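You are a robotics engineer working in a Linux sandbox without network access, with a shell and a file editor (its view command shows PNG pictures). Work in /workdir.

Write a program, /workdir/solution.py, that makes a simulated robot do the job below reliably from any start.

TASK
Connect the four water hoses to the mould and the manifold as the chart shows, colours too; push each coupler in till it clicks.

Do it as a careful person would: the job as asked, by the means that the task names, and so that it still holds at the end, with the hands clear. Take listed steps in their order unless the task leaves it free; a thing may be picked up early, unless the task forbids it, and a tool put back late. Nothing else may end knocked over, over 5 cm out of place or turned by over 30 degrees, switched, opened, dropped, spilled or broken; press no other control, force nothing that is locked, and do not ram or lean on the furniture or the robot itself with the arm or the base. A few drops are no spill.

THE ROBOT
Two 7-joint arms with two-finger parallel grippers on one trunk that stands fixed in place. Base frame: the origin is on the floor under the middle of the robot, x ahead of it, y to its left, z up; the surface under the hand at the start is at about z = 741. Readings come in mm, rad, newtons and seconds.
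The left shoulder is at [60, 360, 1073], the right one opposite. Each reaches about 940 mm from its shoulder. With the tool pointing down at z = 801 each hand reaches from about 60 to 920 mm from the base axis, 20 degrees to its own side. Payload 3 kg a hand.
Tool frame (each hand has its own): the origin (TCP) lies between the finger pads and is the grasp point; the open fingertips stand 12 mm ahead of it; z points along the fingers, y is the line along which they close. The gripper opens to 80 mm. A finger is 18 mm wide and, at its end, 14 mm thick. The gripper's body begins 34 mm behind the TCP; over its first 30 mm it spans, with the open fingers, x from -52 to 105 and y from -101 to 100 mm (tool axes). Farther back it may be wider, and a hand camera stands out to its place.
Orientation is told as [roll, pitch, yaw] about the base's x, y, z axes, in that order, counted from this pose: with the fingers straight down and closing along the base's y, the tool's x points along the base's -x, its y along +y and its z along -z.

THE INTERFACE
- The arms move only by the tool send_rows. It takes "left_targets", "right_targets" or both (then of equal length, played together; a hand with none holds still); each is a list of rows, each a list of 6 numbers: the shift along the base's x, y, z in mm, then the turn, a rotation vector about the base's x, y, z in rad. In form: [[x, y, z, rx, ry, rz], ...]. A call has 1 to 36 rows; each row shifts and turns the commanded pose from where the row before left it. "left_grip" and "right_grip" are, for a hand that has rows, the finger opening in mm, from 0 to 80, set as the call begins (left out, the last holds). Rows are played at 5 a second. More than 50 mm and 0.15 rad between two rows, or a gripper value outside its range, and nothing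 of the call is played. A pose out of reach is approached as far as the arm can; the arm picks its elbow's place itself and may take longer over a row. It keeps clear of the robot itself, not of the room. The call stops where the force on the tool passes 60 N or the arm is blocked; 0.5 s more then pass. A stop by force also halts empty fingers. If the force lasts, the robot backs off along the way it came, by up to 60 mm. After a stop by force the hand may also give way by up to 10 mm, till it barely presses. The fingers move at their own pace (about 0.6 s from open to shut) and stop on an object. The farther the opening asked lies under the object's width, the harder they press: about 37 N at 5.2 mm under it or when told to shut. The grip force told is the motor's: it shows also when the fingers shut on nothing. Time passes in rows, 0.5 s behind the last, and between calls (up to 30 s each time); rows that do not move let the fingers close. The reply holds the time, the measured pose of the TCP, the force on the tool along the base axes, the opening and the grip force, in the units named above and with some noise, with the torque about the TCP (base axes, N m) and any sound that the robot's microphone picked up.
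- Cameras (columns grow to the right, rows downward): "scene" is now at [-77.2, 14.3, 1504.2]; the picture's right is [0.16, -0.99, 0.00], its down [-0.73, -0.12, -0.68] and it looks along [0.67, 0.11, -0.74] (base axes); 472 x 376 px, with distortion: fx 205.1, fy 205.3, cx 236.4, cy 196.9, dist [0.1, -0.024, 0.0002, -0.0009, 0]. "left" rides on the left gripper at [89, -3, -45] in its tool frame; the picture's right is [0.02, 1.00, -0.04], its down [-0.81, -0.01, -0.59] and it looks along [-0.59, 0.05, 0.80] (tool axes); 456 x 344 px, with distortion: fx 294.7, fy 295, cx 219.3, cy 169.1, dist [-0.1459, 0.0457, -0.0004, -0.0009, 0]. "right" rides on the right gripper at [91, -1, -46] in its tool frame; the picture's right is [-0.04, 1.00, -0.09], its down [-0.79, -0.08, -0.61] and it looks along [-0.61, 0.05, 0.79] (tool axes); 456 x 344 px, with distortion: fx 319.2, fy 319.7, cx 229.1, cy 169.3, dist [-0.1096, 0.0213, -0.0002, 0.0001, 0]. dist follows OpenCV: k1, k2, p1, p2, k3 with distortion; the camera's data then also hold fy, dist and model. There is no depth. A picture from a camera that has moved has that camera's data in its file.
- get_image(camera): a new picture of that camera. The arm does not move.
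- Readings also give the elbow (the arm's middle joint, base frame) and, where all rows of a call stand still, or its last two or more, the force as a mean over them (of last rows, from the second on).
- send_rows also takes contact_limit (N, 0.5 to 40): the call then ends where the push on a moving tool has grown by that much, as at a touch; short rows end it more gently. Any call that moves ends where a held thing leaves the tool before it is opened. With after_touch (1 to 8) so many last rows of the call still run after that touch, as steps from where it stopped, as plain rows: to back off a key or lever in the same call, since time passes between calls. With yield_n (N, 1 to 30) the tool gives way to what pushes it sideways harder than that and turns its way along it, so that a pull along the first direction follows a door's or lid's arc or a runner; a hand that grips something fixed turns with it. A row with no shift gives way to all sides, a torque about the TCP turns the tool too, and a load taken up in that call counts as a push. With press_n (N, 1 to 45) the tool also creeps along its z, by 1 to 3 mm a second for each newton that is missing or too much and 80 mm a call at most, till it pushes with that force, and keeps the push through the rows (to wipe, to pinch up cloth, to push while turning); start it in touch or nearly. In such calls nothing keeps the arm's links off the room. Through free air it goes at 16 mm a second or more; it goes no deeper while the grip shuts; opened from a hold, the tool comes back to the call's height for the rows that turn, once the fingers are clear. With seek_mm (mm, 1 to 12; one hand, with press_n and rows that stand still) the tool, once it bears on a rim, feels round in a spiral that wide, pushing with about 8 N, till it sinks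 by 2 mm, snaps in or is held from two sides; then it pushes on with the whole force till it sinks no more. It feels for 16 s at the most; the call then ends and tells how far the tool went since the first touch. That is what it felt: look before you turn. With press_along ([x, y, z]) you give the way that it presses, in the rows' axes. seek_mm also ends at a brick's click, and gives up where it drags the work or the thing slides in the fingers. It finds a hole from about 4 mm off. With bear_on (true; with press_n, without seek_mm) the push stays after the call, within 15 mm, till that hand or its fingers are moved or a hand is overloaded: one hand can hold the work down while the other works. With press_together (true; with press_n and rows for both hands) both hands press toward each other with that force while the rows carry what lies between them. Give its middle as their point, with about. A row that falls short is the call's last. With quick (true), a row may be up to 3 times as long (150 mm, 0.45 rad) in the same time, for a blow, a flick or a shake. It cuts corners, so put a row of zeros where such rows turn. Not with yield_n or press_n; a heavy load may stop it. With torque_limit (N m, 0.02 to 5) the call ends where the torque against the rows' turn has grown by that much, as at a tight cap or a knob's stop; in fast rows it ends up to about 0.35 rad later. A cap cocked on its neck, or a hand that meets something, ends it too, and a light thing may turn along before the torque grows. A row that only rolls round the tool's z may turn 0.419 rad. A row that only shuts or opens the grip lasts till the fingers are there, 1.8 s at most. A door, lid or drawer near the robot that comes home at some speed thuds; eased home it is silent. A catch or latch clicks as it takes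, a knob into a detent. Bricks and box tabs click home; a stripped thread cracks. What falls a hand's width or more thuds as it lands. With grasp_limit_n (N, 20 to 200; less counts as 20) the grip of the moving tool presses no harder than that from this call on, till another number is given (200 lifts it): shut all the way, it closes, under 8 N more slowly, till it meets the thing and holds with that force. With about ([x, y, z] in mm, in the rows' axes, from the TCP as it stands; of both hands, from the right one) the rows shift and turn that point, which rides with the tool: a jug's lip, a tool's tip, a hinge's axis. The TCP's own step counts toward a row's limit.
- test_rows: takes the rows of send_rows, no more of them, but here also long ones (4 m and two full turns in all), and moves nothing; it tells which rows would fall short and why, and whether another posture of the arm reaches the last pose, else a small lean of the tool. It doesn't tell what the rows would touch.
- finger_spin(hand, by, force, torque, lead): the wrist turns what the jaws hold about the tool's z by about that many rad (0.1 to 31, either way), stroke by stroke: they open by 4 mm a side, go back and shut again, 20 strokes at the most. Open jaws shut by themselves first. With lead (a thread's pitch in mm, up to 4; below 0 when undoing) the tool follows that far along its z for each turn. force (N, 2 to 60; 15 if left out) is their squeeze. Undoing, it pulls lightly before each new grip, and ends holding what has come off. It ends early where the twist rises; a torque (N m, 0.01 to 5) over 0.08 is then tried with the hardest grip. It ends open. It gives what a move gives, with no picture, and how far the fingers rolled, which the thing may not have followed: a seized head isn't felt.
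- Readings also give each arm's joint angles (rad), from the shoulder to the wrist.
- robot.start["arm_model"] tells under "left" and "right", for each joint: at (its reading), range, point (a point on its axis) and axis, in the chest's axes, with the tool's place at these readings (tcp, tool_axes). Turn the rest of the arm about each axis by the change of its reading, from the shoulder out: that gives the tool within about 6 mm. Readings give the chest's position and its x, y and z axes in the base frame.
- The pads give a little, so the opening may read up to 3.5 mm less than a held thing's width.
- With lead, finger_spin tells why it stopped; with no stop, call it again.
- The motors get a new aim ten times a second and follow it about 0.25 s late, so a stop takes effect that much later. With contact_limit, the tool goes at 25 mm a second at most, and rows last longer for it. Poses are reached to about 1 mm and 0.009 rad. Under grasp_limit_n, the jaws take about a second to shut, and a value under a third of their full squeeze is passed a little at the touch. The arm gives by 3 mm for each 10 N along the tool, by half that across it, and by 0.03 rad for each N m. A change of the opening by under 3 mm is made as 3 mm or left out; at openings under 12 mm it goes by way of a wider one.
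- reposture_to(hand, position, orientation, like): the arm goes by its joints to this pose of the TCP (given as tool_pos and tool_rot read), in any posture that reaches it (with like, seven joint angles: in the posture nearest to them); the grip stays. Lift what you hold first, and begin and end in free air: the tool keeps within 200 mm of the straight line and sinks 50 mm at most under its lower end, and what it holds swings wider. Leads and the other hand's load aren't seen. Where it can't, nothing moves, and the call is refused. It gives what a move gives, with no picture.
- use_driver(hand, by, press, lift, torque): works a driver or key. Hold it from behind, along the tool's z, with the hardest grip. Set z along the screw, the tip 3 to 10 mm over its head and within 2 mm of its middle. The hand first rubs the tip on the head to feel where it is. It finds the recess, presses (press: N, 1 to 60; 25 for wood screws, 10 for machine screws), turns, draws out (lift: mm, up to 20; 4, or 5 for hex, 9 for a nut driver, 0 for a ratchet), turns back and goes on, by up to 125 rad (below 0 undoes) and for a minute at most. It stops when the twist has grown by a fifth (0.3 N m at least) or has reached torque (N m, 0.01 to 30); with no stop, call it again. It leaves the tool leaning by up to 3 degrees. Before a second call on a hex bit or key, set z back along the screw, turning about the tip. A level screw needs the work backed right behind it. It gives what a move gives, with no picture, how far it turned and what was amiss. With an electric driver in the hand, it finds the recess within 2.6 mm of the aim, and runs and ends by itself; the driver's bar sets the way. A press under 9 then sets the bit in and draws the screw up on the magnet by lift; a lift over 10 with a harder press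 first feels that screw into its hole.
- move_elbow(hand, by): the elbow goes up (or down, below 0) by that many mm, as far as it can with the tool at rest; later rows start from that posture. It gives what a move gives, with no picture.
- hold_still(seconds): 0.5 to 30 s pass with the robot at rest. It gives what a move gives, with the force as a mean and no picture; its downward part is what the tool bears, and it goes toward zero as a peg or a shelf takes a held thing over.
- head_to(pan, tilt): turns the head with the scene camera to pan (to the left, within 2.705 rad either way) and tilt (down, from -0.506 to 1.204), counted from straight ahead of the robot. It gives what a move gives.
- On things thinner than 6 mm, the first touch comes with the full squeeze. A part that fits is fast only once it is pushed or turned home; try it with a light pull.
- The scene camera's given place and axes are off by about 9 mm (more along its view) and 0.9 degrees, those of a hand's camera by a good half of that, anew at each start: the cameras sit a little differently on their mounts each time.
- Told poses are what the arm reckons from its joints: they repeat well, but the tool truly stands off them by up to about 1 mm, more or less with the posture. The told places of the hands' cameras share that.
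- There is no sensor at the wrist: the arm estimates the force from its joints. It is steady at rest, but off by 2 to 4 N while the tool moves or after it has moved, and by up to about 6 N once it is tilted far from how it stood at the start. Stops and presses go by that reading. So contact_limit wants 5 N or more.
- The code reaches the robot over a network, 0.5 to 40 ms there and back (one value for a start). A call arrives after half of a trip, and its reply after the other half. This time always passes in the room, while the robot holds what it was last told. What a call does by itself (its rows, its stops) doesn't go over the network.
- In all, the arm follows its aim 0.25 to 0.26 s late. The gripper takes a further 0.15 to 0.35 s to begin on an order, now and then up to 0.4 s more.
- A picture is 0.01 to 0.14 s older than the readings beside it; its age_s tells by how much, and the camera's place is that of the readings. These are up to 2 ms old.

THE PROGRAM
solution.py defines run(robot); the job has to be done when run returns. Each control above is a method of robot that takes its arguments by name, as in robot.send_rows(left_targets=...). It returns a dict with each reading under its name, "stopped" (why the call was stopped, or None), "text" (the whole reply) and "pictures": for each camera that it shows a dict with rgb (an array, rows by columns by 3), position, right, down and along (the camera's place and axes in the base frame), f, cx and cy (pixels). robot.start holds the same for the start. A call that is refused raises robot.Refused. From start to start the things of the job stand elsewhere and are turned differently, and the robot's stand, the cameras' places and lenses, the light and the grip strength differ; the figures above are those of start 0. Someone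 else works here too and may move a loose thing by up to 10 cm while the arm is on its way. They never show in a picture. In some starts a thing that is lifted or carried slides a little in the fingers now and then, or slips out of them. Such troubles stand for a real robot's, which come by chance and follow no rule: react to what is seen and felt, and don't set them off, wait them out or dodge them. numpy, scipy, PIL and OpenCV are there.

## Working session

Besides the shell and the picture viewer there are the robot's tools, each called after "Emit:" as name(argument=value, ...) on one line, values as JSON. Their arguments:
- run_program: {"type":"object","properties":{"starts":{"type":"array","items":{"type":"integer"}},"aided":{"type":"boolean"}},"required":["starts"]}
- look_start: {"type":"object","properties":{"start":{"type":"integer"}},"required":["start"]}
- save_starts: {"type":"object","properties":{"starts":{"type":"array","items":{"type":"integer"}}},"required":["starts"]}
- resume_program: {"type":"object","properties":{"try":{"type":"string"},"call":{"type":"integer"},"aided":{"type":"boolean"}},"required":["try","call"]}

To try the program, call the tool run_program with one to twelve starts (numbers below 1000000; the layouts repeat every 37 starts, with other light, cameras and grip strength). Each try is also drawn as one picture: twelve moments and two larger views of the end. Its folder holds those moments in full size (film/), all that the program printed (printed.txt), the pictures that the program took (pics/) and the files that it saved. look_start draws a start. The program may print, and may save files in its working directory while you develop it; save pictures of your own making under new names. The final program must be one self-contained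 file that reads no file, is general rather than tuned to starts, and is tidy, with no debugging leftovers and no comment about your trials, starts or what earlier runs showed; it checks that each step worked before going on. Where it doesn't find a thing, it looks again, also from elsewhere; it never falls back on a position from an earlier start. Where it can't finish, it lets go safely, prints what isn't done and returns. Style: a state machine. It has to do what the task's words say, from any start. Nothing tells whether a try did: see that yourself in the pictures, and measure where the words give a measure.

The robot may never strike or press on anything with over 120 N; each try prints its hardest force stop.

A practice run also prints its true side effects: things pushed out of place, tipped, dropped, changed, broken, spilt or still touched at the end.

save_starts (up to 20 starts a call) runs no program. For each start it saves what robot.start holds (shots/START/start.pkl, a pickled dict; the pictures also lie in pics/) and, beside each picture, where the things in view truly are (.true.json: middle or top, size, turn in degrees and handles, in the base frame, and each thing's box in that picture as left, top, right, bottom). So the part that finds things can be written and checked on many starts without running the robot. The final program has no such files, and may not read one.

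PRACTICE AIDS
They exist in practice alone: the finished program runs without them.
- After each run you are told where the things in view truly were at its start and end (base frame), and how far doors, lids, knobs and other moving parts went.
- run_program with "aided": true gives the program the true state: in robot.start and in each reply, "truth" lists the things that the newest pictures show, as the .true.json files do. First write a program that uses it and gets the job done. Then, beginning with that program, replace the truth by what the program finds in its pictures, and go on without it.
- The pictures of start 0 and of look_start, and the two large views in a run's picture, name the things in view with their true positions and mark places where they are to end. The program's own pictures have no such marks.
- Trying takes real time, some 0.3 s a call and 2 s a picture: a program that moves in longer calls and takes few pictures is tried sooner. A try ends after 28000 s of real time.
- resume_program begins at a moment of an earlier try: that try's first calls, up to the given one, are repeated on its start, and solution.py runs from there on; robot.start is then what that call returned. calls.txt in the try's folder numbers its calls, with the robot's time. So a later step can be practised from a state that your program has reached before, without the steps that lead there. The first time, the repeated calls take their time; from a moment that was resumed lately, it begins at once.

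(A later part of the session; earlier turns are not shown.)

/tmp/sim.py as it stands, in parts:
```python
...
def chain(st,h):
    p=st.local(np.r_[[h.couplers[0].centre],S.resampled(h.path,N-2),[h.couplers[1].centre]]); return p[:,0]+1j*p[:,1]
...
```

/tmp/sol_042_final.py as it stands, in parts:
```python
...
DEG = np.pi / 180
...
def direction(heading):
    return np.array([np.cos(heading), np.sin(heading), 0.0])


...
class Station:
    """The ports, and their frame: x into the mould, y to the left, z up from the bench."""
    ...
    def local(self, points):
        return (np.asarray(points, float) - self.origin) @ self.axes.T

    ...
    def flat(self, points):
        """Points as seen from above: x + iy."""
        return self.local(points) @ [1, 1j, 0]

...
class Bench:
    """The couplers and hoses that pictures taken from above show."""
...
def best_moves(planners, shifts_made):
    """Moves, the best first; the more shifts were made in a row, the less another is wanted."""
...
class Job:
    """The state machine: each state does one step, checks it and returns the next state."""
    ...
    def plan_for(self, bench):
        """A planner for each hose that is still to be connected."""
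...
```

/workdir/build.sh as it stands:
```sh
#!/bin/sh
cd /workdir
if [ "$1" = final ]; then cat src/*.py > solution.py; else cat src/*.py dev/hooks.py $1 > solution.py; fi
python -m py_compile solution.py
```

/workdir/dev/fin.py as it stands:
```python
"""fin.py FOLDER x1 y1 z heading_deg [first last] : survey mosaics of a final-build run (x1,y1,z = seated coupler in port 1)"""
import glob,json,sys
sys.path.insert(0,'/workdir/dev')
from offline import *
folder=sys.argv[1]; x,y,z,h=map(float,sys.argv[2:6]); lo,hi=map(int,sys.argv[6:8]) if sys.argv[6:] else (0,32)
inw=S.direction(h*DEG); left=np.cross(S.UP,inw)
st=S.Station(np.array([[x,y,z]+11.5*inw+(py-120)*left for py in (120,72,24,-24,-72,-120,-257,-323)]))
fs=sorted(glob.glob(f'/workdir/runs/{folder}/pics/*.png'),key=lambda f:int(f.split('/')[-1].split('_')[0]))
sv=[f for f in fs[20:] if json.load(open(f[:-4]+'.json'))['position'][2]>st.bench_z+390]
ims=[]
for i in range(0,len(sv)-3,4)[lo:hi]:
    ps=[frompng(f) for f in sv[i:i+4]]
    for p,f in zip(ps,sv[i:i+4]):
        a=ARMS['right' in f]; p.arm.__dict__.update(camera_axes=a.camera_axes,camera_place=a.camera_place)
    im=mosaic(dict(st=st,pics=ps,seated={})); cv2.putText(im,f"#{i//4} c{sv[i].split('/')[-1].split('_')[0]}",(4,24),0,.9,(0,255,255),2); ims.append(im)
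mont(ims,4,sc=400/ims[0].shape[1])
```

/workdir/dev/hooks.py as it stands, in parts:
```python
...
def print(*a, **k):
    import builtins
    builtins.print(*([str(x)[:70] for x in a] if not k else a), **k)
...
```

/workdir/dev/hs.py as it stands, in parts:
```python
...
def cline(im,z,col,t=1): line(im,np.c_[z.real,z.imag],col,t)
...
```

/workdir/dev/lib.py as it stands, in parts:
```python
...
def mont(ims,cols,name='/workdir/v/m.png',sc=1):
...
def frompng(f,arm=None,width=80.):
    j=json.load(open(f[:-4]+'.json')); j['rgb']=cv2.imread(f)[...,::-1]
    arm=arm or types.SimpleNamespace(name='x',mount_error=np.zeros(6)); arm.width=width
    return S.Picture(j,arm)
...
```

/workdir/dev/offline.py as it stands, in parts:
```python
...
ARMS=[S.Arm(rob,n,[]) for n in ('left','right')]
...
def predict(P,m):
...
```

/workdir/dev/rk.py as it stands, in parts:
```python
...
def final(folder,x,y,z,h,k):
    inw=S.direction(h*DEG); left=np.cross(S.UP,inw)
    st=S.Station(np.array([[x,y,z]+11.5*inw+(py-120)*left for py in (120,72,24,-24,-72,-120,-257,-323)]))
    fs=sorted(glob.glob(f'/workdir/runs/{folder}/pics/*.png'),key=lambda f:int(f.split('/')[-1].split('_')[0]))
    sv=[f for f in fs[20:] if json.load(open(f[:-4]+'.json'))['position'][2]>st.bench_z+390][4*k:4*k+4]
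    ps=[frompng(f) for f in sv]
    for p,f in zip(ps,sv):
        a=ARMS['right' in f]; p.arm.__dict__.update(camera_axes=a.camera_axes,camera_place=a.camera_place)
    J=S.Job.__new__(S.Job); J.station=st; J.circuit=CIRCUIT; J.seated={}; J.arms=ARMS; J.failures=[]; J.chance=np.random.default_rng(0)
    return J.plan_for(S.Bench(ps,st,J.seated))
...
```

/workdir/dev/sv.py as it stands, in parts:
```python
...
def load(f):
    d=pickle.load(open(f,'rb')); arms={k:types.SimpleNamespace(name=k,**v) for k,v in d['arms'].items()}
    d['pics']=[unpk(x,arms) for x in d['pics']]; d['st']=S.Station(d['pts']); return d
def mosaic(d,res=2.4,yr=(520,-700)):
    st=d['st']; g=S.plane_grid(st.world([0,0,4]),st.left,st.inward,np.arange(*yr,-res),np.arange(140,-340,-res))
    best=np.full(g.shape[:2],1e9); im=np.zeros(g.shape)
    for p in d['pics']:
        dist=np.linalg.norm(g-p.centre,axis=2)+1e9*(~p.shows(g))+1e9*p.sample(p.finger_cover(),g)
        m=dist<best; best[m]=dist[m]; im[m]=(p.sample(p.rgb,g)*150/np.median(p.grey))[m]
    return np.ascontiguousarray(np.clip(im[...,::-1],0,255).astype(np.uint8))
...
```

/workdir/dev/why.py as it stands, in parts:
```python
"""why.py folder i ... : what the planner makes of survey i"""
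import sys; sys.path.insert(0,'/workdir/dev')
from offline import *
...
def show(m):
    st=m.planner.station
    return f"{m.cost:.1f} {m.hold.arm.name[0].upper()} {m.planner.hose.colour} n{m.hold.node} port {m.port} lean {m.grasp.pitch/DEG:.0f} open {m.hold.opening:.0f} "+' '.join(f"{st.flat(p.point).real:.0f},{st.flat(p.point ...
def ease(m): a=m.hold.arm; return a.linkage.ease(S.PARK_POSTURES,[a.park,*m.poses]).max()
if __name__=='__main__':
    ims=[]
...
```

Emit:
run_program(starts=[615,627,617,594,595,596,600,601,602,605,606,607])

```text
start 615: the program ran to its end; ended at 1120 s after 650 calls; force stops 0; side effects: ww blue hose a on the floor; ww blue hose b on the floor; picture: runs/042_start615/film.png
truly, at the start (base frame, mm): blue water hose middle [693.0, 127.0, 739.0]; blue hose coupler middle [706.0, 347.0, 742.0], turned 5.0 degrees; blue hose coupler middle [612.0, -77.0, 742.0], turned 145.0 degrees; red water hose middle [602.0, 105.0, 746.0]; red hose coupler middle [525.0, 313.0, 743.0], turned 34.0 degrees; red hose coupler middle [645.0, -115.0, 744.0], turned -176.0 degrees; black water hose middle [530.0, 299.0, 739.0]; black hose coupler middle [626.0, 358.0, 742.0], turned -82.0 degrees; black hose coupler middle [643.0, 312.0, 742.0], turned -60.0 degrees; black water hose middle [538.0, -247.0, 739.0]; black hose coupler middle [656.0, -186.0, 742.0], turned -85.0 degrees; black hose coupler middle [634.0, -335.0, 742.0], turned -108.0 degrees
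truly, at the end (base frame, mm): blue water hose middle [409.0, 118.0, 1.0]; red water hose middle [608.0, -25.0, 767.0]; red hose coupler middle [715.0, 82.0, 786.0], turned -87.0 degrees; red hose coupler middle [725.0, -120.0, 786.0], turned -87.0 degrees; black water hose middle [596.0, 269.0, 773.0]; black hose coupler middle [703.0, 322.0, 786.0], turned -87.0 degrees; black hose coupler middle [708.0, 226.0, 786.0], turned -87.0 degrees; black water hose middle [603.0, 197.0, 770.0]; black hose coupler middle [706.0, 274.0, 786.0], turned -87.0 degrees; black hose coupler middle [713.0, 130.0, 786.0], turned -87.0 degrees
Giving up: no loose coupler can be found or reached
Not done: blue hose to 4, blue hose to SUPPLY

start 627: the program ran to its end; ended at 1076 s after 563 calls; force stops 0; side effects: none; picture: runs/042_start627/film.png
truly, at the start (base frame, mm): blue water hose middle [704.0, 142.0, 740.0]; blue hose coupler middle [611.0, 337.0, 744.0], turned 43.0 degrees; blue hose coupler middle [710.0, -77.0, 740.0], turned 167.0 degrees; red water hose middle [524.0, -62.0, 736.0]; red hose coupler middle [525.0, 162.0, 740.0], turned 7.0 degrees; red hose coupler middle [485.0, -281.0, 740.0], turned 162.0 degrees; black water hose middle [654.0, 323.0, 737.0]; black hose coupler middle [773.0, 321.0, 740.0], turned -113.0 degrees; black hose coupler middle [738.0, 237.0, 740.0], turned -116.0 degrees; black water hose middle [581.0, -251.0, 737.0]; black hose coupler middle [710.0, -201.0, 740.0], turned -88.0 degrees; black hose coupler middle [651.0, -369.0, 740.0], turned -128.0 degrees
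truly, at the end (base frame, mm): blue water hose middle [641.0, -61.0, 768.0]; blue hose coupler middle [753.0, 50.0, 783.0], turned -92.0 degrees; blue hose coupler middle [743.0, -182.0, 783.0], turned -93.0 degrees; red water hose middle [633.0, -142.0, 764.0]; red hose coupler middle [749.0, -46.0, 783.0], turned -93.0 degrees; red hose coupler middle [740.0, -248.0, 783.0], turned -93.0 degrees; black water hose middle [648.0, 150.0, 773.0]; black hose coupler middle [760.0, 194.0, 783.0], turned -93.0 degrees; black hose coupler middle [756.0, 98.0, 783.0], turned -93.0 degrees; black water hose middle [648.0, 79.0, 771.0]; black hose coupler middle [758.0, 146.0, 783.0], turned -93.0 degrees; black hose coupler middle [751.0, 2.0, 783.0], turned -93.0 degrees
All four hoses are connected.

start 617: the program ran to its end; ended at 1305 s after 709 calls; force stops 0; side effects: none; picture: runs/042_start617/film.png
truly, at the start (base frame, mm): blue water hose middle [578.0, 14.0, 738.0]; blue hose coupler middle [598.0, 235.0, 741.0], turned -7.0 degrees; blue hose coupler middle [596.0, -208.0, 741.0], turned -174.0 degrees; red water hose middle [350.0, 112.0, 738.0]; red hose coupler middle [401.0, 311.0, 741.0], turned -37.0 degrees; red hose coupler middle [425.0, -85.0, 741.0], turned -149.0 degrees; black water hose middle [605.0, 374.0, 738.0]; black hose coupler middle [717.0, 392.0, 741.0], turned -105.0 degrees; black hose coupler middle [710.0, 310.0, 741.0], turned -104.0 degrees; black water hose middle [516.0, -313.0, 738.0]; black hose coupler middle [623.0, -280.0, 741.0], turned -100.0 degrees; black hose coupler middle [629.0, -352.0, 741.0], turned -86.0 degrees
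truly, at the end (base frame, mm): blue water hose middle [488.0, -52.0, 765.0]; blue hose coupler middle [596.0, 65.0, 785.0], turned -90.0 degrees; blue hose coupler middle [595.0, -168.0, 785.0], turned -90.0 degrees; red water hose middle [483.0, -132.0, 767.0]; red hose coupler middle [595.0, -31.0, 785.0], turned -90.0 degrees; red hose coupler middle [595.0, -234.0, 785.0], turned -90.0 degrees; black water hose middle [486.0, 160.0, 773.0]; black hose coupler middle [596.0, 209.0, 785.0], turned -90.0 degrees; black hose coupler middle [596.0, 113.0, 785.0], turned -90.0 degrees; black water hose middle [489.0, 89.0, 771.0]; black hose coupler middle [596.0, 161.0, 785.0], turned -90.0 degrees; black hose coupler middle [596.0, 17.0, 785.0], turned -90.0 degrees
Setback: it slipped out of the fingers
All four hoses are connected.

start 594: the program ran to its end; ended at 872 s after 479 calls; force stops 0; side effects: none; picture: runs/042_start594/film.png
truly, at the start (base frame, mm): blue water hose middle [476.0, 40.0, 751.0]; blue hose coupler middle [556.0, 217.0, 755.0], turned -47.0 degrees; blue hose coupler middle [568.0, -131.0, 755.0], turned -129.0 degrees; red water hose middle [410.0, 41.0, 751.0]; red hose coupler middle [414.0, 265.0, 755.0], turned 3.0 degrees; red hose coupler middle [386.0, -182.0, 755.0], turned 168.0 degrees; black water hose middle [453.0, 371.0, 751.0]; black hose coupler middle [539.0, 441.0, 755.0], turned -62.0 degrees; black hose coupler middle [581.0, 346.0, 755.0], turned -73.0 degrees; black water hose middle [617.0, -455.0, 752.0]; black hose coupler middle [630.0, -336.0, 755.0], turned -32.0 degrees; black hose coupler middle [719.0, -385.0, 755.0], turned -31.0 degrees; water chart middle [896.0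, 196.0, 879.0], turned -66.0 degrees
truly, at the end (base frame, mm): blue water hose middle [517.0, -31.0, 778.0]; blue hose coupler middle [616.0, 94.0, 798.0], turned -87.0 degrees; blue hose coupler middle [631.0, -139.0, 798.0], turned -86.0 degrees; red water hose middle [516.0, -110.0, 781.0]; red hose coupler middle [622.0, -2.0, 798.0], turned -86.0 degrees; red hose coupler middle [635.0, -205.0, 798.0], turned -86.0 degrees; black water hose middle [503.0, 201.0, 787.0]; black hose coupler middle [608.0, 238.0, 798.0], turned -86.0 degrees; black hose coupler middle [613.0, 142.0, 798.0], turned -86.0 degrees; black water hose middle [508.0, 111.0, 785.0]; black hose coupler middle [610.0, 190.0, 798.0], turned -86.0 degrees; black hose coupler middle [619.0, 46.0, 798.0], turned -86.0 degrees
All four hoses are connected.

start 595: the program ran to its end; ended at 933 s after 511 calls; force stops 0; side effects: none; picture: runs/042_start595/film.png
truly, at the start (base frame, mm): blue water hose middle [536.0, -25.0, 739.0]; blue hose coupler middle [579.0, 195.0, 745.0], turned -11.0 degrees; blue hose coupler middle [510.0, -248.0, 743.0], turned 174.0 degrees; red water hose middle [386.0, -114.0, 739.0]; red hose coupler middle [490.0, 61.0, 743.0], turned -45.0 degrees; red hose coupler middle [452.0, -283.0, 743.0], turned -121.0 degrees; black water hose middle [628.0, 247.0, 740.0]; black hose coupler middle [748.0, 246.0, 743.0], turned -112.0 degrees; black hose coupler middle [713.0, 163.0, 743.0], turned -112.0 degrees; black water hose middle [553.0, -432.0, 740.0]; black hose coupler middle [643.0, -464.0, 743.0], turned -142.0 degrees; black hose coupler middle [646.0, -518.0, 743.0], turned -117.0 degrees
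truly, at the end (base frame, mm): blue water hose middle [544.0, -192.0, 766.0]; blue hose coupler middle [658.0, -82.0, 787.0], turned -93.0 degrees; blue hose coupler middle [644.0, -314.0, 787.0], turned -93.0 degrees; red water hose middle [534.0, -273.0, 769.0]; red hose coupler middle [652.0, -178.0, 786.0], turned -93.0 degrees; red hose coupler middle [641.0, -380.0, 787.0], turned -93.0 degrees; black water hose middle [553.0, 20.0, 775.0]; black hose coupler middle [666.0, 62.0, 787.0], turned -93.0 degrees; black hose coupler middle [660.0, -34.0, 787.0], turned -93.0 degrees; black water hose middle [552.0, -52.0, 772.0]; black hose coupler middle [663.0, 14.0, 787.0], turned -93.0 degrees; black hose coupler middle [655.0, -130.0, 787.0], turned -93.0 degrees
All four hoses are connected.

start 596: the program ran to its end; ended at 960 s after 539 calls; force stops 0; side effects: none; picture: runs/042_start596/film.png
truly, at the start (base frame, mm): blue water hose middle [468.0, 68.0, 737.0]; blue hose coupler middle [510.0, 268.0, 740.0], turned -30.0 degrees; blue hose coupler middle [570.0, -108.0, 740.0], turned -131.0 degrees; red water hose middle [395.0, 104.0, 737.0]; red hose coupler middle [449.0, 309.0, 740.0], turned -28.0 degrees; red hose coupler middle [458.0, -97.0, 740.0], turned -146.0 degrees; black water hose middle [447.0, 323.0, 752.0]; black hose coupler middle [524.0, 410.0, 740.0], turned -64.0 degrees; black hose coupler middle [564.0, 329.0, 740.0], turned -64.0 degrees; black water hose middle [612.0, -308.0, 737.0]; black hose coupler middle [664.0, -207.0, 740.0], turned -53.0 degrees; black hose coupler middle [729.0, -266.0, 740.0], turned -51.0 degrees
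truly, at the end (base frame, mm): blue water hose middle [512.0, 45.0, 763.0]; blue hose coupler middle [612.0, 168.0, 784.0], turned -87.0 degrees; blue hose coupler middle [625.0, -65.0, 784.0], turned -87.0 degrees; red water hose middle [511.0, -35.0, 766.0]; red hose coupler middle [617.0, 72.0, 784.0], turned -87.0 degrees; red hose coupler middle [628.0, -131.0, 784.0], turned -87.0 degrees; black water hose middle [500.0, 259.0, 793.0]; black hose coupler middle [605.0, 312.0, 784.0], turned -87.0 degrees; black hose coupler middle [610.0, 216.0, 784.0], turned -87.0 degrees; black water hose middle [504.0, 186.0, 770.0]; black hose coupler middle [607.0, 264.0, 784.0], turned -87.0 degrees; black hose coupler middle [615.0, 120.0, 784.0], turned -87.0 degrees
Setback: the right hand did not arrive (stopped in row 5 (right hand): the held thing left the tool; the commanded pose is now the measured one)
All four hoses are connected.

start 600: the program ran to its end; ended at 923 s after 508 calls; force stops 0; side effects: none; picture: runs/042_start600/film.png
truly, at the start (base frame, mm): blue water hose middle [554.0, 11.0, 744.0]; blue hose coupler middle [568.0, 229.0, 747.0], turned -16.0 degrees; blue hose coupler middle [620.0, -198.0, 747.0], turned -152.0 degrees; red water hose middle [461.0, 47.0, 744.0]; red hose coupler middle [509.0, 252.0, 747.0], turned -26.0 degrees; red hose coupler middle [538.0, -147.0, 747.0], turned -141.0 degrees; black water hose middle [625.0, 453.0, 744.0]; black hose coupler middle [710.0, 375.0, 747.0], turned -152.0 degrees; black hose coupler middle [660.0, 346.0, 747.0], turned -142.0 degrees; black water hose middle [502.0, -377.0, 744.0]; black hose coupler middle [583.0, -286.0, 747.0], turned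 -68.0 degrees; black hose coupler middle [629.0, -399.0, 747.0], turned -79.0 degrees
truly, at the end (base frame, mm): blue water hose middle [612.0, -32.0, 770.0]; blue hose coupler middle [715.0, 88.0, 791.0], turned -88.0 degrees; blue hose coupler middle [723.0, -145.0, 791.0], turned -88.0 degrees; red water hose middle [609.0, -112.0, 773.0]; red hose coupler middle [718.0, -8.0, 791.0], turned -88.0 degrees; red hose coupler middle [725.0, -211.0, 791.0], turned -88.0 degrees; black water hose middle [603.0, 179.0, 777.0]; black hose coupler middle [711.0, 232.0, 791.0], turned -88.0 degrees; black hose coupler middle [714.0, 136.0, 791.0], turned -88.0 degrees; black water hose middle [608.0, 108.0, 777.0]; black hose coupler middle [712.0, 184.0, 791.0], turned -88.0 degrees; black hose coupler middle [717.0, 40.0, 791.0], turned -88.0 degrees
Setback: the hose is not where it was
All four hoses are connected.

start 601: the program ran to its end; ended at 988 s after 534 calls; force stops 0; side effects: none; picture: runs/042_start601/film.png
truly, at the start (base frame, mm): blue water hose middle [655.0, -125.0, 747.0]; blue hose coupler middle [689.0, 94.0, 751.0], turned -10.0 degrees; blue hose coupler middle [671.0, -346.0, 751.0], turned -167.0 degrees; red water hose middle [584.0, -75.0, 747.0]; red hose coupler middle [598.0, 148.0, 751.0], turned -7.0 degrees; red hose coupler middle [605.0, -298.0, 751.0], turned -171.0 degrees; black water hose middle [655.0, 298.0, 747.0]; black hose coupler middle [788.0, 337.0, 751.0], turned -94.0 degrees; black hose coupler middle [715.0, 174.0, 751.0], turned -133.0 degrees; black water hose middle [644.0, -424.0, 747.0]; black hose coupler middle [758.0, -379.0, 751.0], turned -92.0 degrees; black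 hose coupler middle [748.0, -498.0, 751.0], turned -106.0 degrees
truly, at the end (base frame, mm): blue water hose middle [618.0, -134.0, 773.0]; blue hose coupler middle [736.0, -30.0, 794.0], turned -96.0 degrees; blue hose coupler middle [712.0, -261.0, 794.0], turned -96.0 degrees; red water hose middle [603.0, -214.0, 777.0]; red hose coupler middle [726.0, -125.0, 794.0], turned -96.0 degrees; red hose coupler middle [705.0, -327.0, 794.0], turned -96.0 degrees; black water hose middle [637.0, 77.0, 782.0]; black hose coupler middle [751.0, 114.0, 794.0], turned -96.0 degrees; black hose coupler middle [741.0, 18.0, 794.0], turned -96.0 degrees; black water hose middle [633.0, 5.0, 779.0]; black hose coupler middle [746.0, 66.0, 794.0], turned -96.0 degrees; black hose coupler middle [731.0, -77.0, 794.0], turned -96.0 degrees
All four hoses are connected.

start 602: the program ran to its end; ended at 1346 s after 705 calls; force stops 0; side effects: none; picture: runs/042_start602/film.png
truly, at the start (base frame, mm): blue water hose middle [615.0, -62.0, 751.0]; blue hose coupler middle [657.0, 158.0, 755.0], turned -16.0 degrees; blue hose coupler middle [595.0, -284.0, 755.0], turned 171.0 degrees; red water hose middle [516.0, -9.0, 751.0]; red hose coupler middle [487.0, 205.0, 755.0], turned 26.0 degrees; red hose coupler middle [446.0, -214.0, 755.0], turned 145.0 degrees; black water hose middle [721.0, 413.0, 751.0]; black hose coupler middle [803.0, 346.0, 755.0], turned -160.0 degrees; black hose coupler middle [748.0, 288.0, 755.0], turned -152.0 degrees; black water hose middle [753.0, -403.0, 751.0]; black hose coupler middle [834.0, -480.0, 755.0], turned -159.0 degrees; black hose coupler middle [780.0, -517.0, 755.0], turned -145.0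 degrees
truly, at the end (base frame, mm): blue water hose middle [598.0, -117.0, 778.0]; blue hose coupler middle [706.0, -1.0, 798.0], turned -91.0 degrees; blue hose coupler middle [703.0, -234.0, 798.0], turned -91.0 degrees; red water hose middle [591.0, -196.0, 781.0]; red hose coupler middle [705.0, -97.0, 798.0], turned -91.0 degrees; red hose coupler middle [703.0, -300.0, 798.0], turned -91.0 degrees; black water hose middle [598.0, 96.0, 786.0]; black hose coupler middle [708.0, 143.0, 798.0], turned -91.0 degrees; black hose coupler middle [707.0, 47.0, 798.0], turned -91.0 degrees; black water hose middle [600.0, 23.0, 783.0]; black hose coupler middle [708.0, 95.0, 798.0], turned -91.0 degrees; black hose coupler middle [706.0, -49.0, 798.0], turned -91.0 degrees
Setback: the right hand did not arrive (fell short)
Setback: the right hand did not arrive (stopped in row 5 (right hand): the held thing left the tool; the commanded pose is now the measured one)
All four hoses are connected.

start 605: the program ran to its end; ended at 987 s after 540 calls; force stops 0; side effects: none; picture: runs/042_start605/film.png
truly, at the start (base frame, mm): blue water hose middle [649.0, -107.0, 742.0]; blue hose coupler middle [731.0, 102.0, 746.0], turned -18.0 degrees; blue hose coupler middle [571.0, -316.0, 746.0], turned 155.0 degrees; red water hose middle [516.0, -57.0, 742.0]; red hose coupler middle [556.0, 161.0, 746.0], turned -17.0 degrees; red hose coupler middle [525.0, -279.0, 746.0], turned -174.0 degrees; black water hose middle [748.0, 310.0, 742.0]; black hose coupler middle [863.0, 291.0, 746.0], turned -121.0 degrees; black hose coupler middle [835.0, 236.0, 746.0], turned -108.0 degrees; black water hose middle [613.0, -487.0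, 742.0]; black hose coupler middle [629.0, -362.0, 746.0], turned -42.0 degrees; black hose coupler middle [718.0, -433.0, 746.0], turned -51.0 degrees
truly, at the end (base frame, mm): blue water hose middle [607.0, -136.0, 767.0]; blue hose coupler middle [727.0, -31.0, 789.0], turned -97.0 degrees; blue hose coupler middle [700.0, -262.0, 789.0], turned -97.0 degrees; red water hose middle [592.0, -214.0, 771.0]; red hose coupler middle [692.0, -328.0, 789.0], turned -97.0 degrees; black water hose middle [629.0, 76.0, 778.0]; black hose coupler middle [743.0, 112.0, 789.0], turned -97.0 degrees; black hose coupler middle [732.0, 17.0, 789.0], turned -97.0 degrees; black water hose middle [625.0, -10.0, 774.0]; black hose coupler middle [738.0, 65.0, 789.0], turned -97.0 degrees
All four hoses are connected.

start 606: the program ran to its end; ended at 1285 s after 704 calls; force stops 0; side effects: none; picture: runs/042_start606/film.png
truly, at the start (base frame, mm): blue water hose middle [686.0, -47.0, 749.0]; blue hose coupler middle [784.0, 143.0, 752.0], turned -33.0 degrees; blue hose coupler middle [688.0, -258.0, 752.0], turned -167.0 degrees; red water hose middle [544.0, 13.0, 750.0]; red hose coupler middle [565.0, 232.0, 753.0], turned -12.0 degrees; red hose coupler middle [577.0, -206.0, 752.0], turned -171.0 degrees; black water hose middle [603.0, 228.0, 749.0]; black hose coupler middle [693.0, 307.0, 752.0], turned -70.0 degrees; black hose coupler middle [723.0, 222.0, 752.0], turned -70.0 degrees; black water hose middle [679.0, -478.0, 749.0]; black hose coupler middle [741.0, -376.0, 752.0], turned -55.0 degrees; black hose coupler middle [797.0, -451.0, 752.0], turned -58.0 degrees
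truly, at the end (base frame, mm): blue water hose middle [653.0, -121.0, 775.0]; blue hose coupler middle [771.0, -15.0, 796.0], turned -96.0 degrees; blue hose coupler middle [748.0, -247.0, 796.0], turned -96.0 degrees; red water hose middle [640.0, -201.0, 777.0]; red hose coupler middle [742.0, -313.0, 796.0], turned -96.0 degrees; black water hose middle [671.0, 90.0, 783.0]; black hose coupler middle [785.0, 128.0, 796.0], turned -96.0 degrees; black hose coupler middle [776.0, 32.0, 796.0], turned -96.0 degrees; black water hose middle [667.0, 19.0, 781.0]; black hose coupler middle [780.0, 80.0, 796.0], turned -96.0 degrees
Setback: the left hand did not arrive (stopped in row 3 (left hand): the held thing left the tool; the commanded pose is now the measured one)
All four hoses are connected.

start 607: the program ran to its end; ended at 1504 s after 765 calls; force stops 0; side effects: none; picture: runs/042_start607/film.png
truly, at the start (base frame, mm): blue water hose middle [467.0, 30.0, 752.0]; blue hose coupler middle [521.0, 233.0, 751.0], turned -32.0 degrees; blue hose coupler middle [531.0, -172.0, 751.0], turned -151.0 degrees; red water hose middle [474.0, -102.0, 747.0]; red hose coupler middle [515.0, 117.0, 750.0], turned -9.0 degrees; red hose coupler middle [459.0, -325.0, 750.0], turned 178.0 degrees; black water hose middle [508.0, 239.0, 747.0]; black hose coupler middle [609.0, 302.0, 750.0], turned -81.0 degrees; black hose coupler middle [624.0, 213.0, 750.0], turned -79.0 degrees; black water hose middle [438.0, -422.0, 747.0]; black hose coupler middle [561.0, -415.0, 750.0], turned -107.0 degrees; black hose coupler middle [524.0, -502.0, 750.0], turned -109.0 degrees
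truly, at the end (base frame, mm): blue water hose middle [470.0, -137.0, 773.0]; blue hose coupler middle [584.0, -28.0, 794.0], turned -94.0 degrees; blue hose coupler middle [569.0, -260.0, 794.0], turned -94.0 degrees; red water hose middle [459.0, -218.0, 776.0]; red hose coupler middle [578.0, -124.0, 794.0], turned -94.0 degrees; red hose coupler middle [565.0, -326.0, 794.0], turned -94.0 degrees; black water hose middle [481.0, 74.0, 782.0]; black hose coupler middle [593.0, 116.0, 794.0], turned -94.0 degrees; black hose coupler middle [587.0, 20.0, 794.0], turned -94.0 degrees; black water hose middle [479.0, 3.0, 779.0]; black hose coupler middle [590.0, 68.0, 794.0], turned -94.0 degrees; black hose coupler middle [581.0, -76.0, 794.0], turned -94.0 degrees
All four hoses are connected.
```

```bash
cd /workdir && sed -i 's/mont(ims,4,sc=400/mont(ims,int(os.environ.get("C",4)),sc=1600\/int(os.environ.get("C",4))/' dev/fin.py && C=3 python dev/fin.py 042_start615 703 322 786 3 0 9
```

```text
(no output)
```

View /workdir/v/m.png

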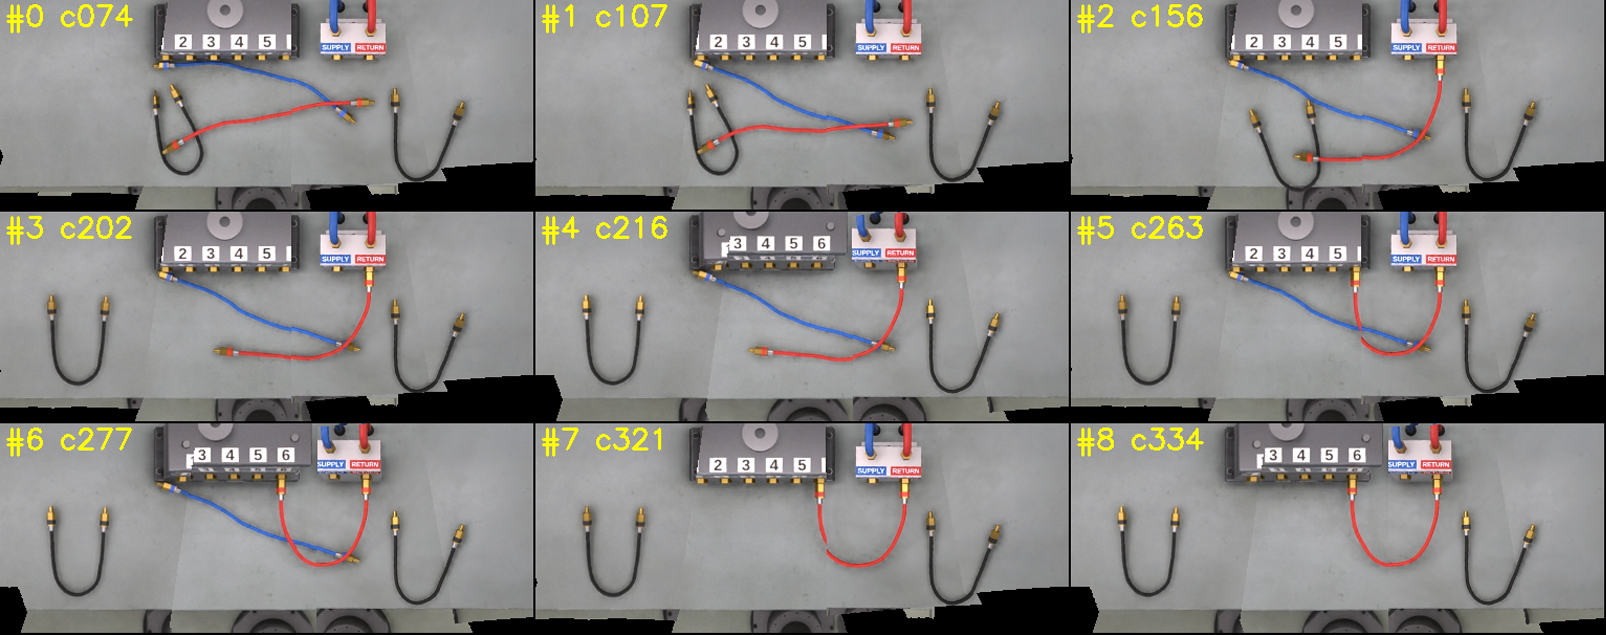

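```bash
cd /workdir && cat > dev/whyf.py <<'EOF'
"""whyf.py FOLDER x y z heading k seated... : planner on survey k of a final-build run"""
import sys; sys.path.insert(0,'/workdir/dev')
from why import *
import json
def final(folder,x,y,z,h,k,seated):
    inw=S.direction(h*DEG); left=np.cross(S.UP,inw)
    st=S.Station(np.array([[x,y,z]+11.5*inw+(py-120)*left for py in (120,72,24,-24,-72,-120,-257,-323)]))
    fs=sorted(glob.glob(f'/workdir/runs/{folder}/pics/*.png'),key=lambda f:int(f.split('/')[-1].split('_')[0]))
    sv=[f for f in fs[20:] if json.load(open(f[:-4]+'.json'))['position'][2]>st.bench_z+390][4*k:4*k+4]
    ps=[frompng(f) for f in sv]
    for p,f in zip(ps,sv):
        a=ARMS['right' in f]; p.arm.__dict__.update(camera_axes=a.camera_axes,camera_place=a.camera_place)
    for f in fs[fs.index(sv[-1])+1:][:3]: print(f.split('/')[-1],st.local(np.array(json.load(open(f[:-4]+'.json'))['position'])).round())
    J=S.Job.__new__(S.Job); J.station=st; J.circuit=CIRCUIT; J.seated={p:c for c,*q in CIRCUIT for p in q if p in seated}; J.arms=ARMS; J.failures=[]; J.chance=np.random.default_rng(0)
    return dict(st=st,pics=ps,seated=J.seated),J,J.plan_for(S.Bench(ps,st,J.seated))
if __name__=='__main__':
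    a=sys.argv; d,J,Ps=final(a[1],*map(float,a[2:6]),int(a[6]),list(map(int,a[7:])))
    im=mosaic(d)
    for P in Ps: cline(im,P.chain,(255,255,255)); print(P.hose.colour,len(P.hose.in_sight),np.round(P.chain[[0,7,14]]))
    for seed in range(4):
        for P in Ps: P.chance=np.random.default_rng(seed)
        for k,m in enumerate(S.itertools.islice(S.best_moves(Ps,0),80)):
            if ease(m)>=.05:
                print('  chosen',k,show(m)); cline(im,np.array([d['st'].flat(p.point) for p in m.route]),(0,255,255)); cline(im,predict(m.planner,m),(0,255,0)); break
    mont([im],1)
EOF
OMP_NUM_THREADS=1 python dev/whyf.py 042_start615 703 322 786 3 6 5 7; grep -n "get_image" runs/042_start615/calls.txt | sed -n 50,66p; ls runs/042_start615/film
```

```text
295_left.png [-144.  -25.  161.]
298_left.png [-157.   33.  160.]
321_left.png [-39.  -7. 476.]
blue 1 [-169.-277.j -100. -65.j   -6.+138.j]
black 2 [ -77.+282.j -250.+344.j  -74.+401.j]
black 2 [-116.-532.j -268.-425.j  -84.-384.j]
  chosen 0 2.9 L blue n8 port None lean 30 open 49 -86,-35@10 -130,-35@10 -267,-61@80 -213,-88@87
  chosen 0 2.6 L blue n6 port None lean -15 open 29 -112,-95@95 -130,-95@95 -283,-104@77 -166,-114@78
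  chosen 0 2.7 R blue n6 port None lean -15 open 29 -112,-95@-265 -235,-95@-265 -283,-119@-278 -147,-144@-276
  chosen 0 2.7 L blue n8 port None lean -15 open 49 -86,-35@190 -235,-35@190 -210,-60@257 -186,-85@263
233:233 414.1 s get_image
236:236 417.0 s get_image
239:239 420.6 s get_image
242:242 423.5 s get_image
246:246 427.5 s get_image
249:249 430.8 s get_image
256:256 476.9 s get_image
259:259 478.7 s get_image
280:280 525.0 s get_image
283:283 528.3 s get_image
287:287 534.6 s get_image
290:290 537.5 s get_image
293:293 540.6 s get_image
296:296 543.5 s get_image
300:300 547.6 s get_image
303:303 550.9 s get_image
310:310 586.6 s get_image
00_0s.png
01_36s.png
02_75s.png
03_111s.png
04_164s.png
05_237s.png
06_336s.png
07_490s.png
08_701s.png
09_829s.png
10_971s.png
11_1120s.png
```

View /workdir/v/m.png

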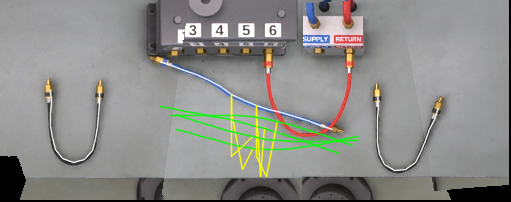

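View /workdir/runs/042_start615/film/07_490s.png

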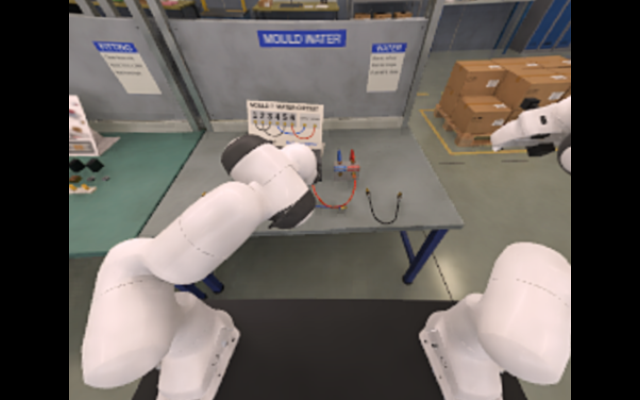

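```bash
cd /workdir && sed -n 249,281p runs/042_start615/calls.txt | tr '\n' ';'; cat > solution.py <<'EOF'
import numpy as np
def run(robot):
    o=robot.start
    print(o['left_tool_pos'], o['left_tool_rot'], o['left_force'], o['left_width'], o.get('heard'))
    robot.get_image(camera='scene'); robot.get_image(camera='left')
EOF
```

```text
249 430.8 s get_image;250 464.5 s send_rows;251 471.3 s reposture_to;252 471.3 s test_rows;253 474.3 s send_rows;254 476.1 s send_rows;255 476.9 s send_rows;256 476.9 s get_image;257 477.9 s send_rows;258 478.6 s send_rows;259 478.7 s get_image;260 479.8 s send_rows;261 481.3 s send_rows;262 483.5 s send_rows;263 484.4 s send_rows;264 485.3 s send_rows;265 486.2 s send_rows;266 487.1 s send_rows;267 490.0 s send_rows;268 492.4 s send_rows;269 497.2 s send_rows;270 501.2 s send_rows;271 504.3 s send_rows;272 508.0 s send_rows;273 509.9 s send_rows;274 511.2 s send_rows;275 513.4 s send_rows;276 515.5 s send_rows;277 523.2 s send_rows;278 524.3 s send_rows;279 525.0 s send_rows;280 525.0 s get_image;281 527.6 s send_rows;
```

Emit:
resume_program(try="042_start615", call=271)

```text
start 615: the program ran to its end; ended at 504 s after 2 calls; force stops 0; side effects: ww blue hose is still touched; picture: runs/043_start615/film.png
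truly, at the start (base frame, mm): blue water hose middle [693.0, 127.0, 739.0]; blue hose coupler middle [706.0, 347.0, 742.0], turned 5.0 degrees; blue hose coupler middle [612.0, -77.0, 742.0], turned 145.0 degrees; red water hose middle [602.0, 105.0, 746.0]; red hose coupler middle [525.0, 313.0, 743.0], turned 34.0 degrees; red hose coupler middle [645.0, -115.0, 744.0], turned -176.0 degrees; black water hose middle [530.0, 299.0, 739.0]; black hose coupler middle [626.0, 358.0, 742.0], turned -82.0 degrees; black hose coupler middle [643.0, 312.0, 742.0], turned -60.0 degrees; black water hose middle [538.0, -247.0, 739.0]; black hose coupler middle [656.0, -186.0, 742.0], turned -85.0 degrees; black hose coupler middle [634.0, -335.0, 742.0], turned -108.0 degrees
truly, at the end (base frame, mm): blue water hose middle [478.0, 156.0, 747.0]; blue hose coupler middle [537.0, 281.0, 754.0], turned 39.0 degrees; red water hose middle [608.0, -25.0, 767.0]; red hose coupler middle [725.0, -120.0, 786.0], turned -87.0 degrees; black water hose middle [520.0, 534.0, 739.0]; black hose coupler middle [629.0, 597.0, 742.0], turned -85.0 degrees; black hose coupler middle [632.0, 477.0, 742.0], turned -91.0 degrees; black water hose middle [538.0, -247.0, 739.0]; black hose coupler middle [656.0, -186.0, 742.0], turned -85.0 degrees; black hose coupler middle [634.0, -335.0, 742.0], turned -108.0 degrees
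[543.4, 176.9, 829.0] [-0.002, -0.265, 1.534] [-0.7, -0.8, -0.4] 6.4 None
```

Emit:
resume_program(try="042_start615", call=270)

```text
start 615: the program ran to its end; ended at 501 s after 2 calls; force stops 0; side effects: ww blue hose is still touched; picture: runs/044_start615/film.png
truly, at the start (base frame, mm): blue water hose middle [693.0, 127.0, 739.0]; blue hose coupler middle [706.0, 347.0, 742.0], turned 5.0 degrees; blue hose coupler middle [612.0, -77.0, 742.0], turned 145.0 degrees; red water hose middle [602.0, 105.0, 746.0]; red hose coupler middle [525.0, 313.0, 743.0], turned 34.0 degrees; red hose coupler middle [645.0, -115.0, 744.0], turned -176.0 degrees; black water hose middle [530.0, 299.0, 739.0]; black hose coupler middle [626.0, 358.0, 742.0], turned -82.0 degrees; black hose coupler middle [643.0, 312.0, 742.0], turned -60.0 degrees; black water hose middle [538.0, -247.0, 739.0]; black hose coupler middle [656.0, -186.0, 742.0], turned -85.0 degrees; black hose coupler middle [634.0, -335.0, 742.0], turned -108.0 degrees
truly, at the end (base frame, mm): blue water hose middle [454.0, 163.0, 725.0]; blue hose coupler middle [526.0, 285.0, 754.0], turned 47.0 degrees; red water hose middle [608.0, -25.0, 767.0]; red hose coupler middle [725.0, -120.0, 786.0], turned -87.0 degrees; black water hose middle [520.0, 534.0, 739.0]; black hose coupler middle [632.0, 477.0, 742.0], turned -91.0 degrees; black water hose middle [538.0, -247.0, 739.0]; black hose coupler middle [656.0, -186.0, 742.0], turned -85.0 degrees; black hose coupler middle [634.0, -335.0, 742.0], turned -108.0 degrees
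[483.2, 190.5, 829.1] [0.001, -0.256, 1.169] [0.5, -0.9, 0.2] 6.4 None
```

Emit:
resume_program(try="042_start615", call=272)

```text
start 615: the program ran to its end; ended at 508 s after 2 calls; force stops 0; side effects: ww blue hose is still touched; picture: runs/045_start615/film.png
truly, at the start (base frame, mm): blue water hose middle [693.0, 127.0, 739.0]; blue hose coupler middle [706.0, 347.0, 742.0], turned 5.0 degrees; blue hose coupler middle [612.0, -77.0, 742.0], turned 145.0 degrees; red water hose middle [602.0, 105.0, 746.0]; red hose coupler middle [525.0, 313.0, 743.0], turned 34.0 degrees; red hose coupler middle [645.0, -115.0, 744.0], turned -176.0 degrees; black water hose middle [530.0, 299.0, 739.0]; black hose coupler middle [626.0, 358.0, 742.0], turned -82.0 degrees; black hose coupler middle [643.0, 312.0, 742.0], turned -60.0 degrees; black water hose middle [538.0, -247.0, 739.0]; black hose coupler middle [656.0, -186.0, 742.0], turned -85.0 degrees; black hose coupler middle [634.0, -335.0, 742.0], turned -108.0 degrees
truly, at the end (base frame, mm): blue water hose middle [472.0, 149.0, 711.0]; red water hose middle [608.0, -25.0, 767.0]; red hose coupler middle [715.0, 82.0, 786.0], turned -87.0 degrees; red hose coupler middle [725.0, -120.0, 786.0], turned -87.0 degrees; black water hose middle [520.0, 534.0, 739.0]; black hose coupler middle [629.0, 597.0, 742.0], turned -85.0 degrees; black hose coupler middle [632.0, 477.0, 742.0], turned -91.0 degrees; black water hose middle [538.0, -247.0, 739.0]; black hose coupler middle [656.0, -186.0, 742.0], turned -85.0 degrees; black hose coupler middle [634.0, -335.0, 742.0], turned -108.0 degrees
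[543.3, 176.9, 752.3] [-0.002, -0.265, 1.534] [1.4, -1.2, 1.8] 6.4 None
```

```bash
cd /workdir && ./build.sh final; python - <<'EOF'
from PIL import Image
import glob
W=Image.new('RGB',(472*3,344+376))
for i,r in enumerate(('044','043','045')):
    fs=sorted(glob.glob(f'runs/{r}_start615/pics/*.png'))
    W.paste(Image.open([f for f in fs if 'left' in f][-1]),(472*i,0)); W.paste(Image.open([f for f in fs if 'scene' in f][-1]),(472*i,344))
W.save('v/m.png')
EOF
```

```text
(no output)
```

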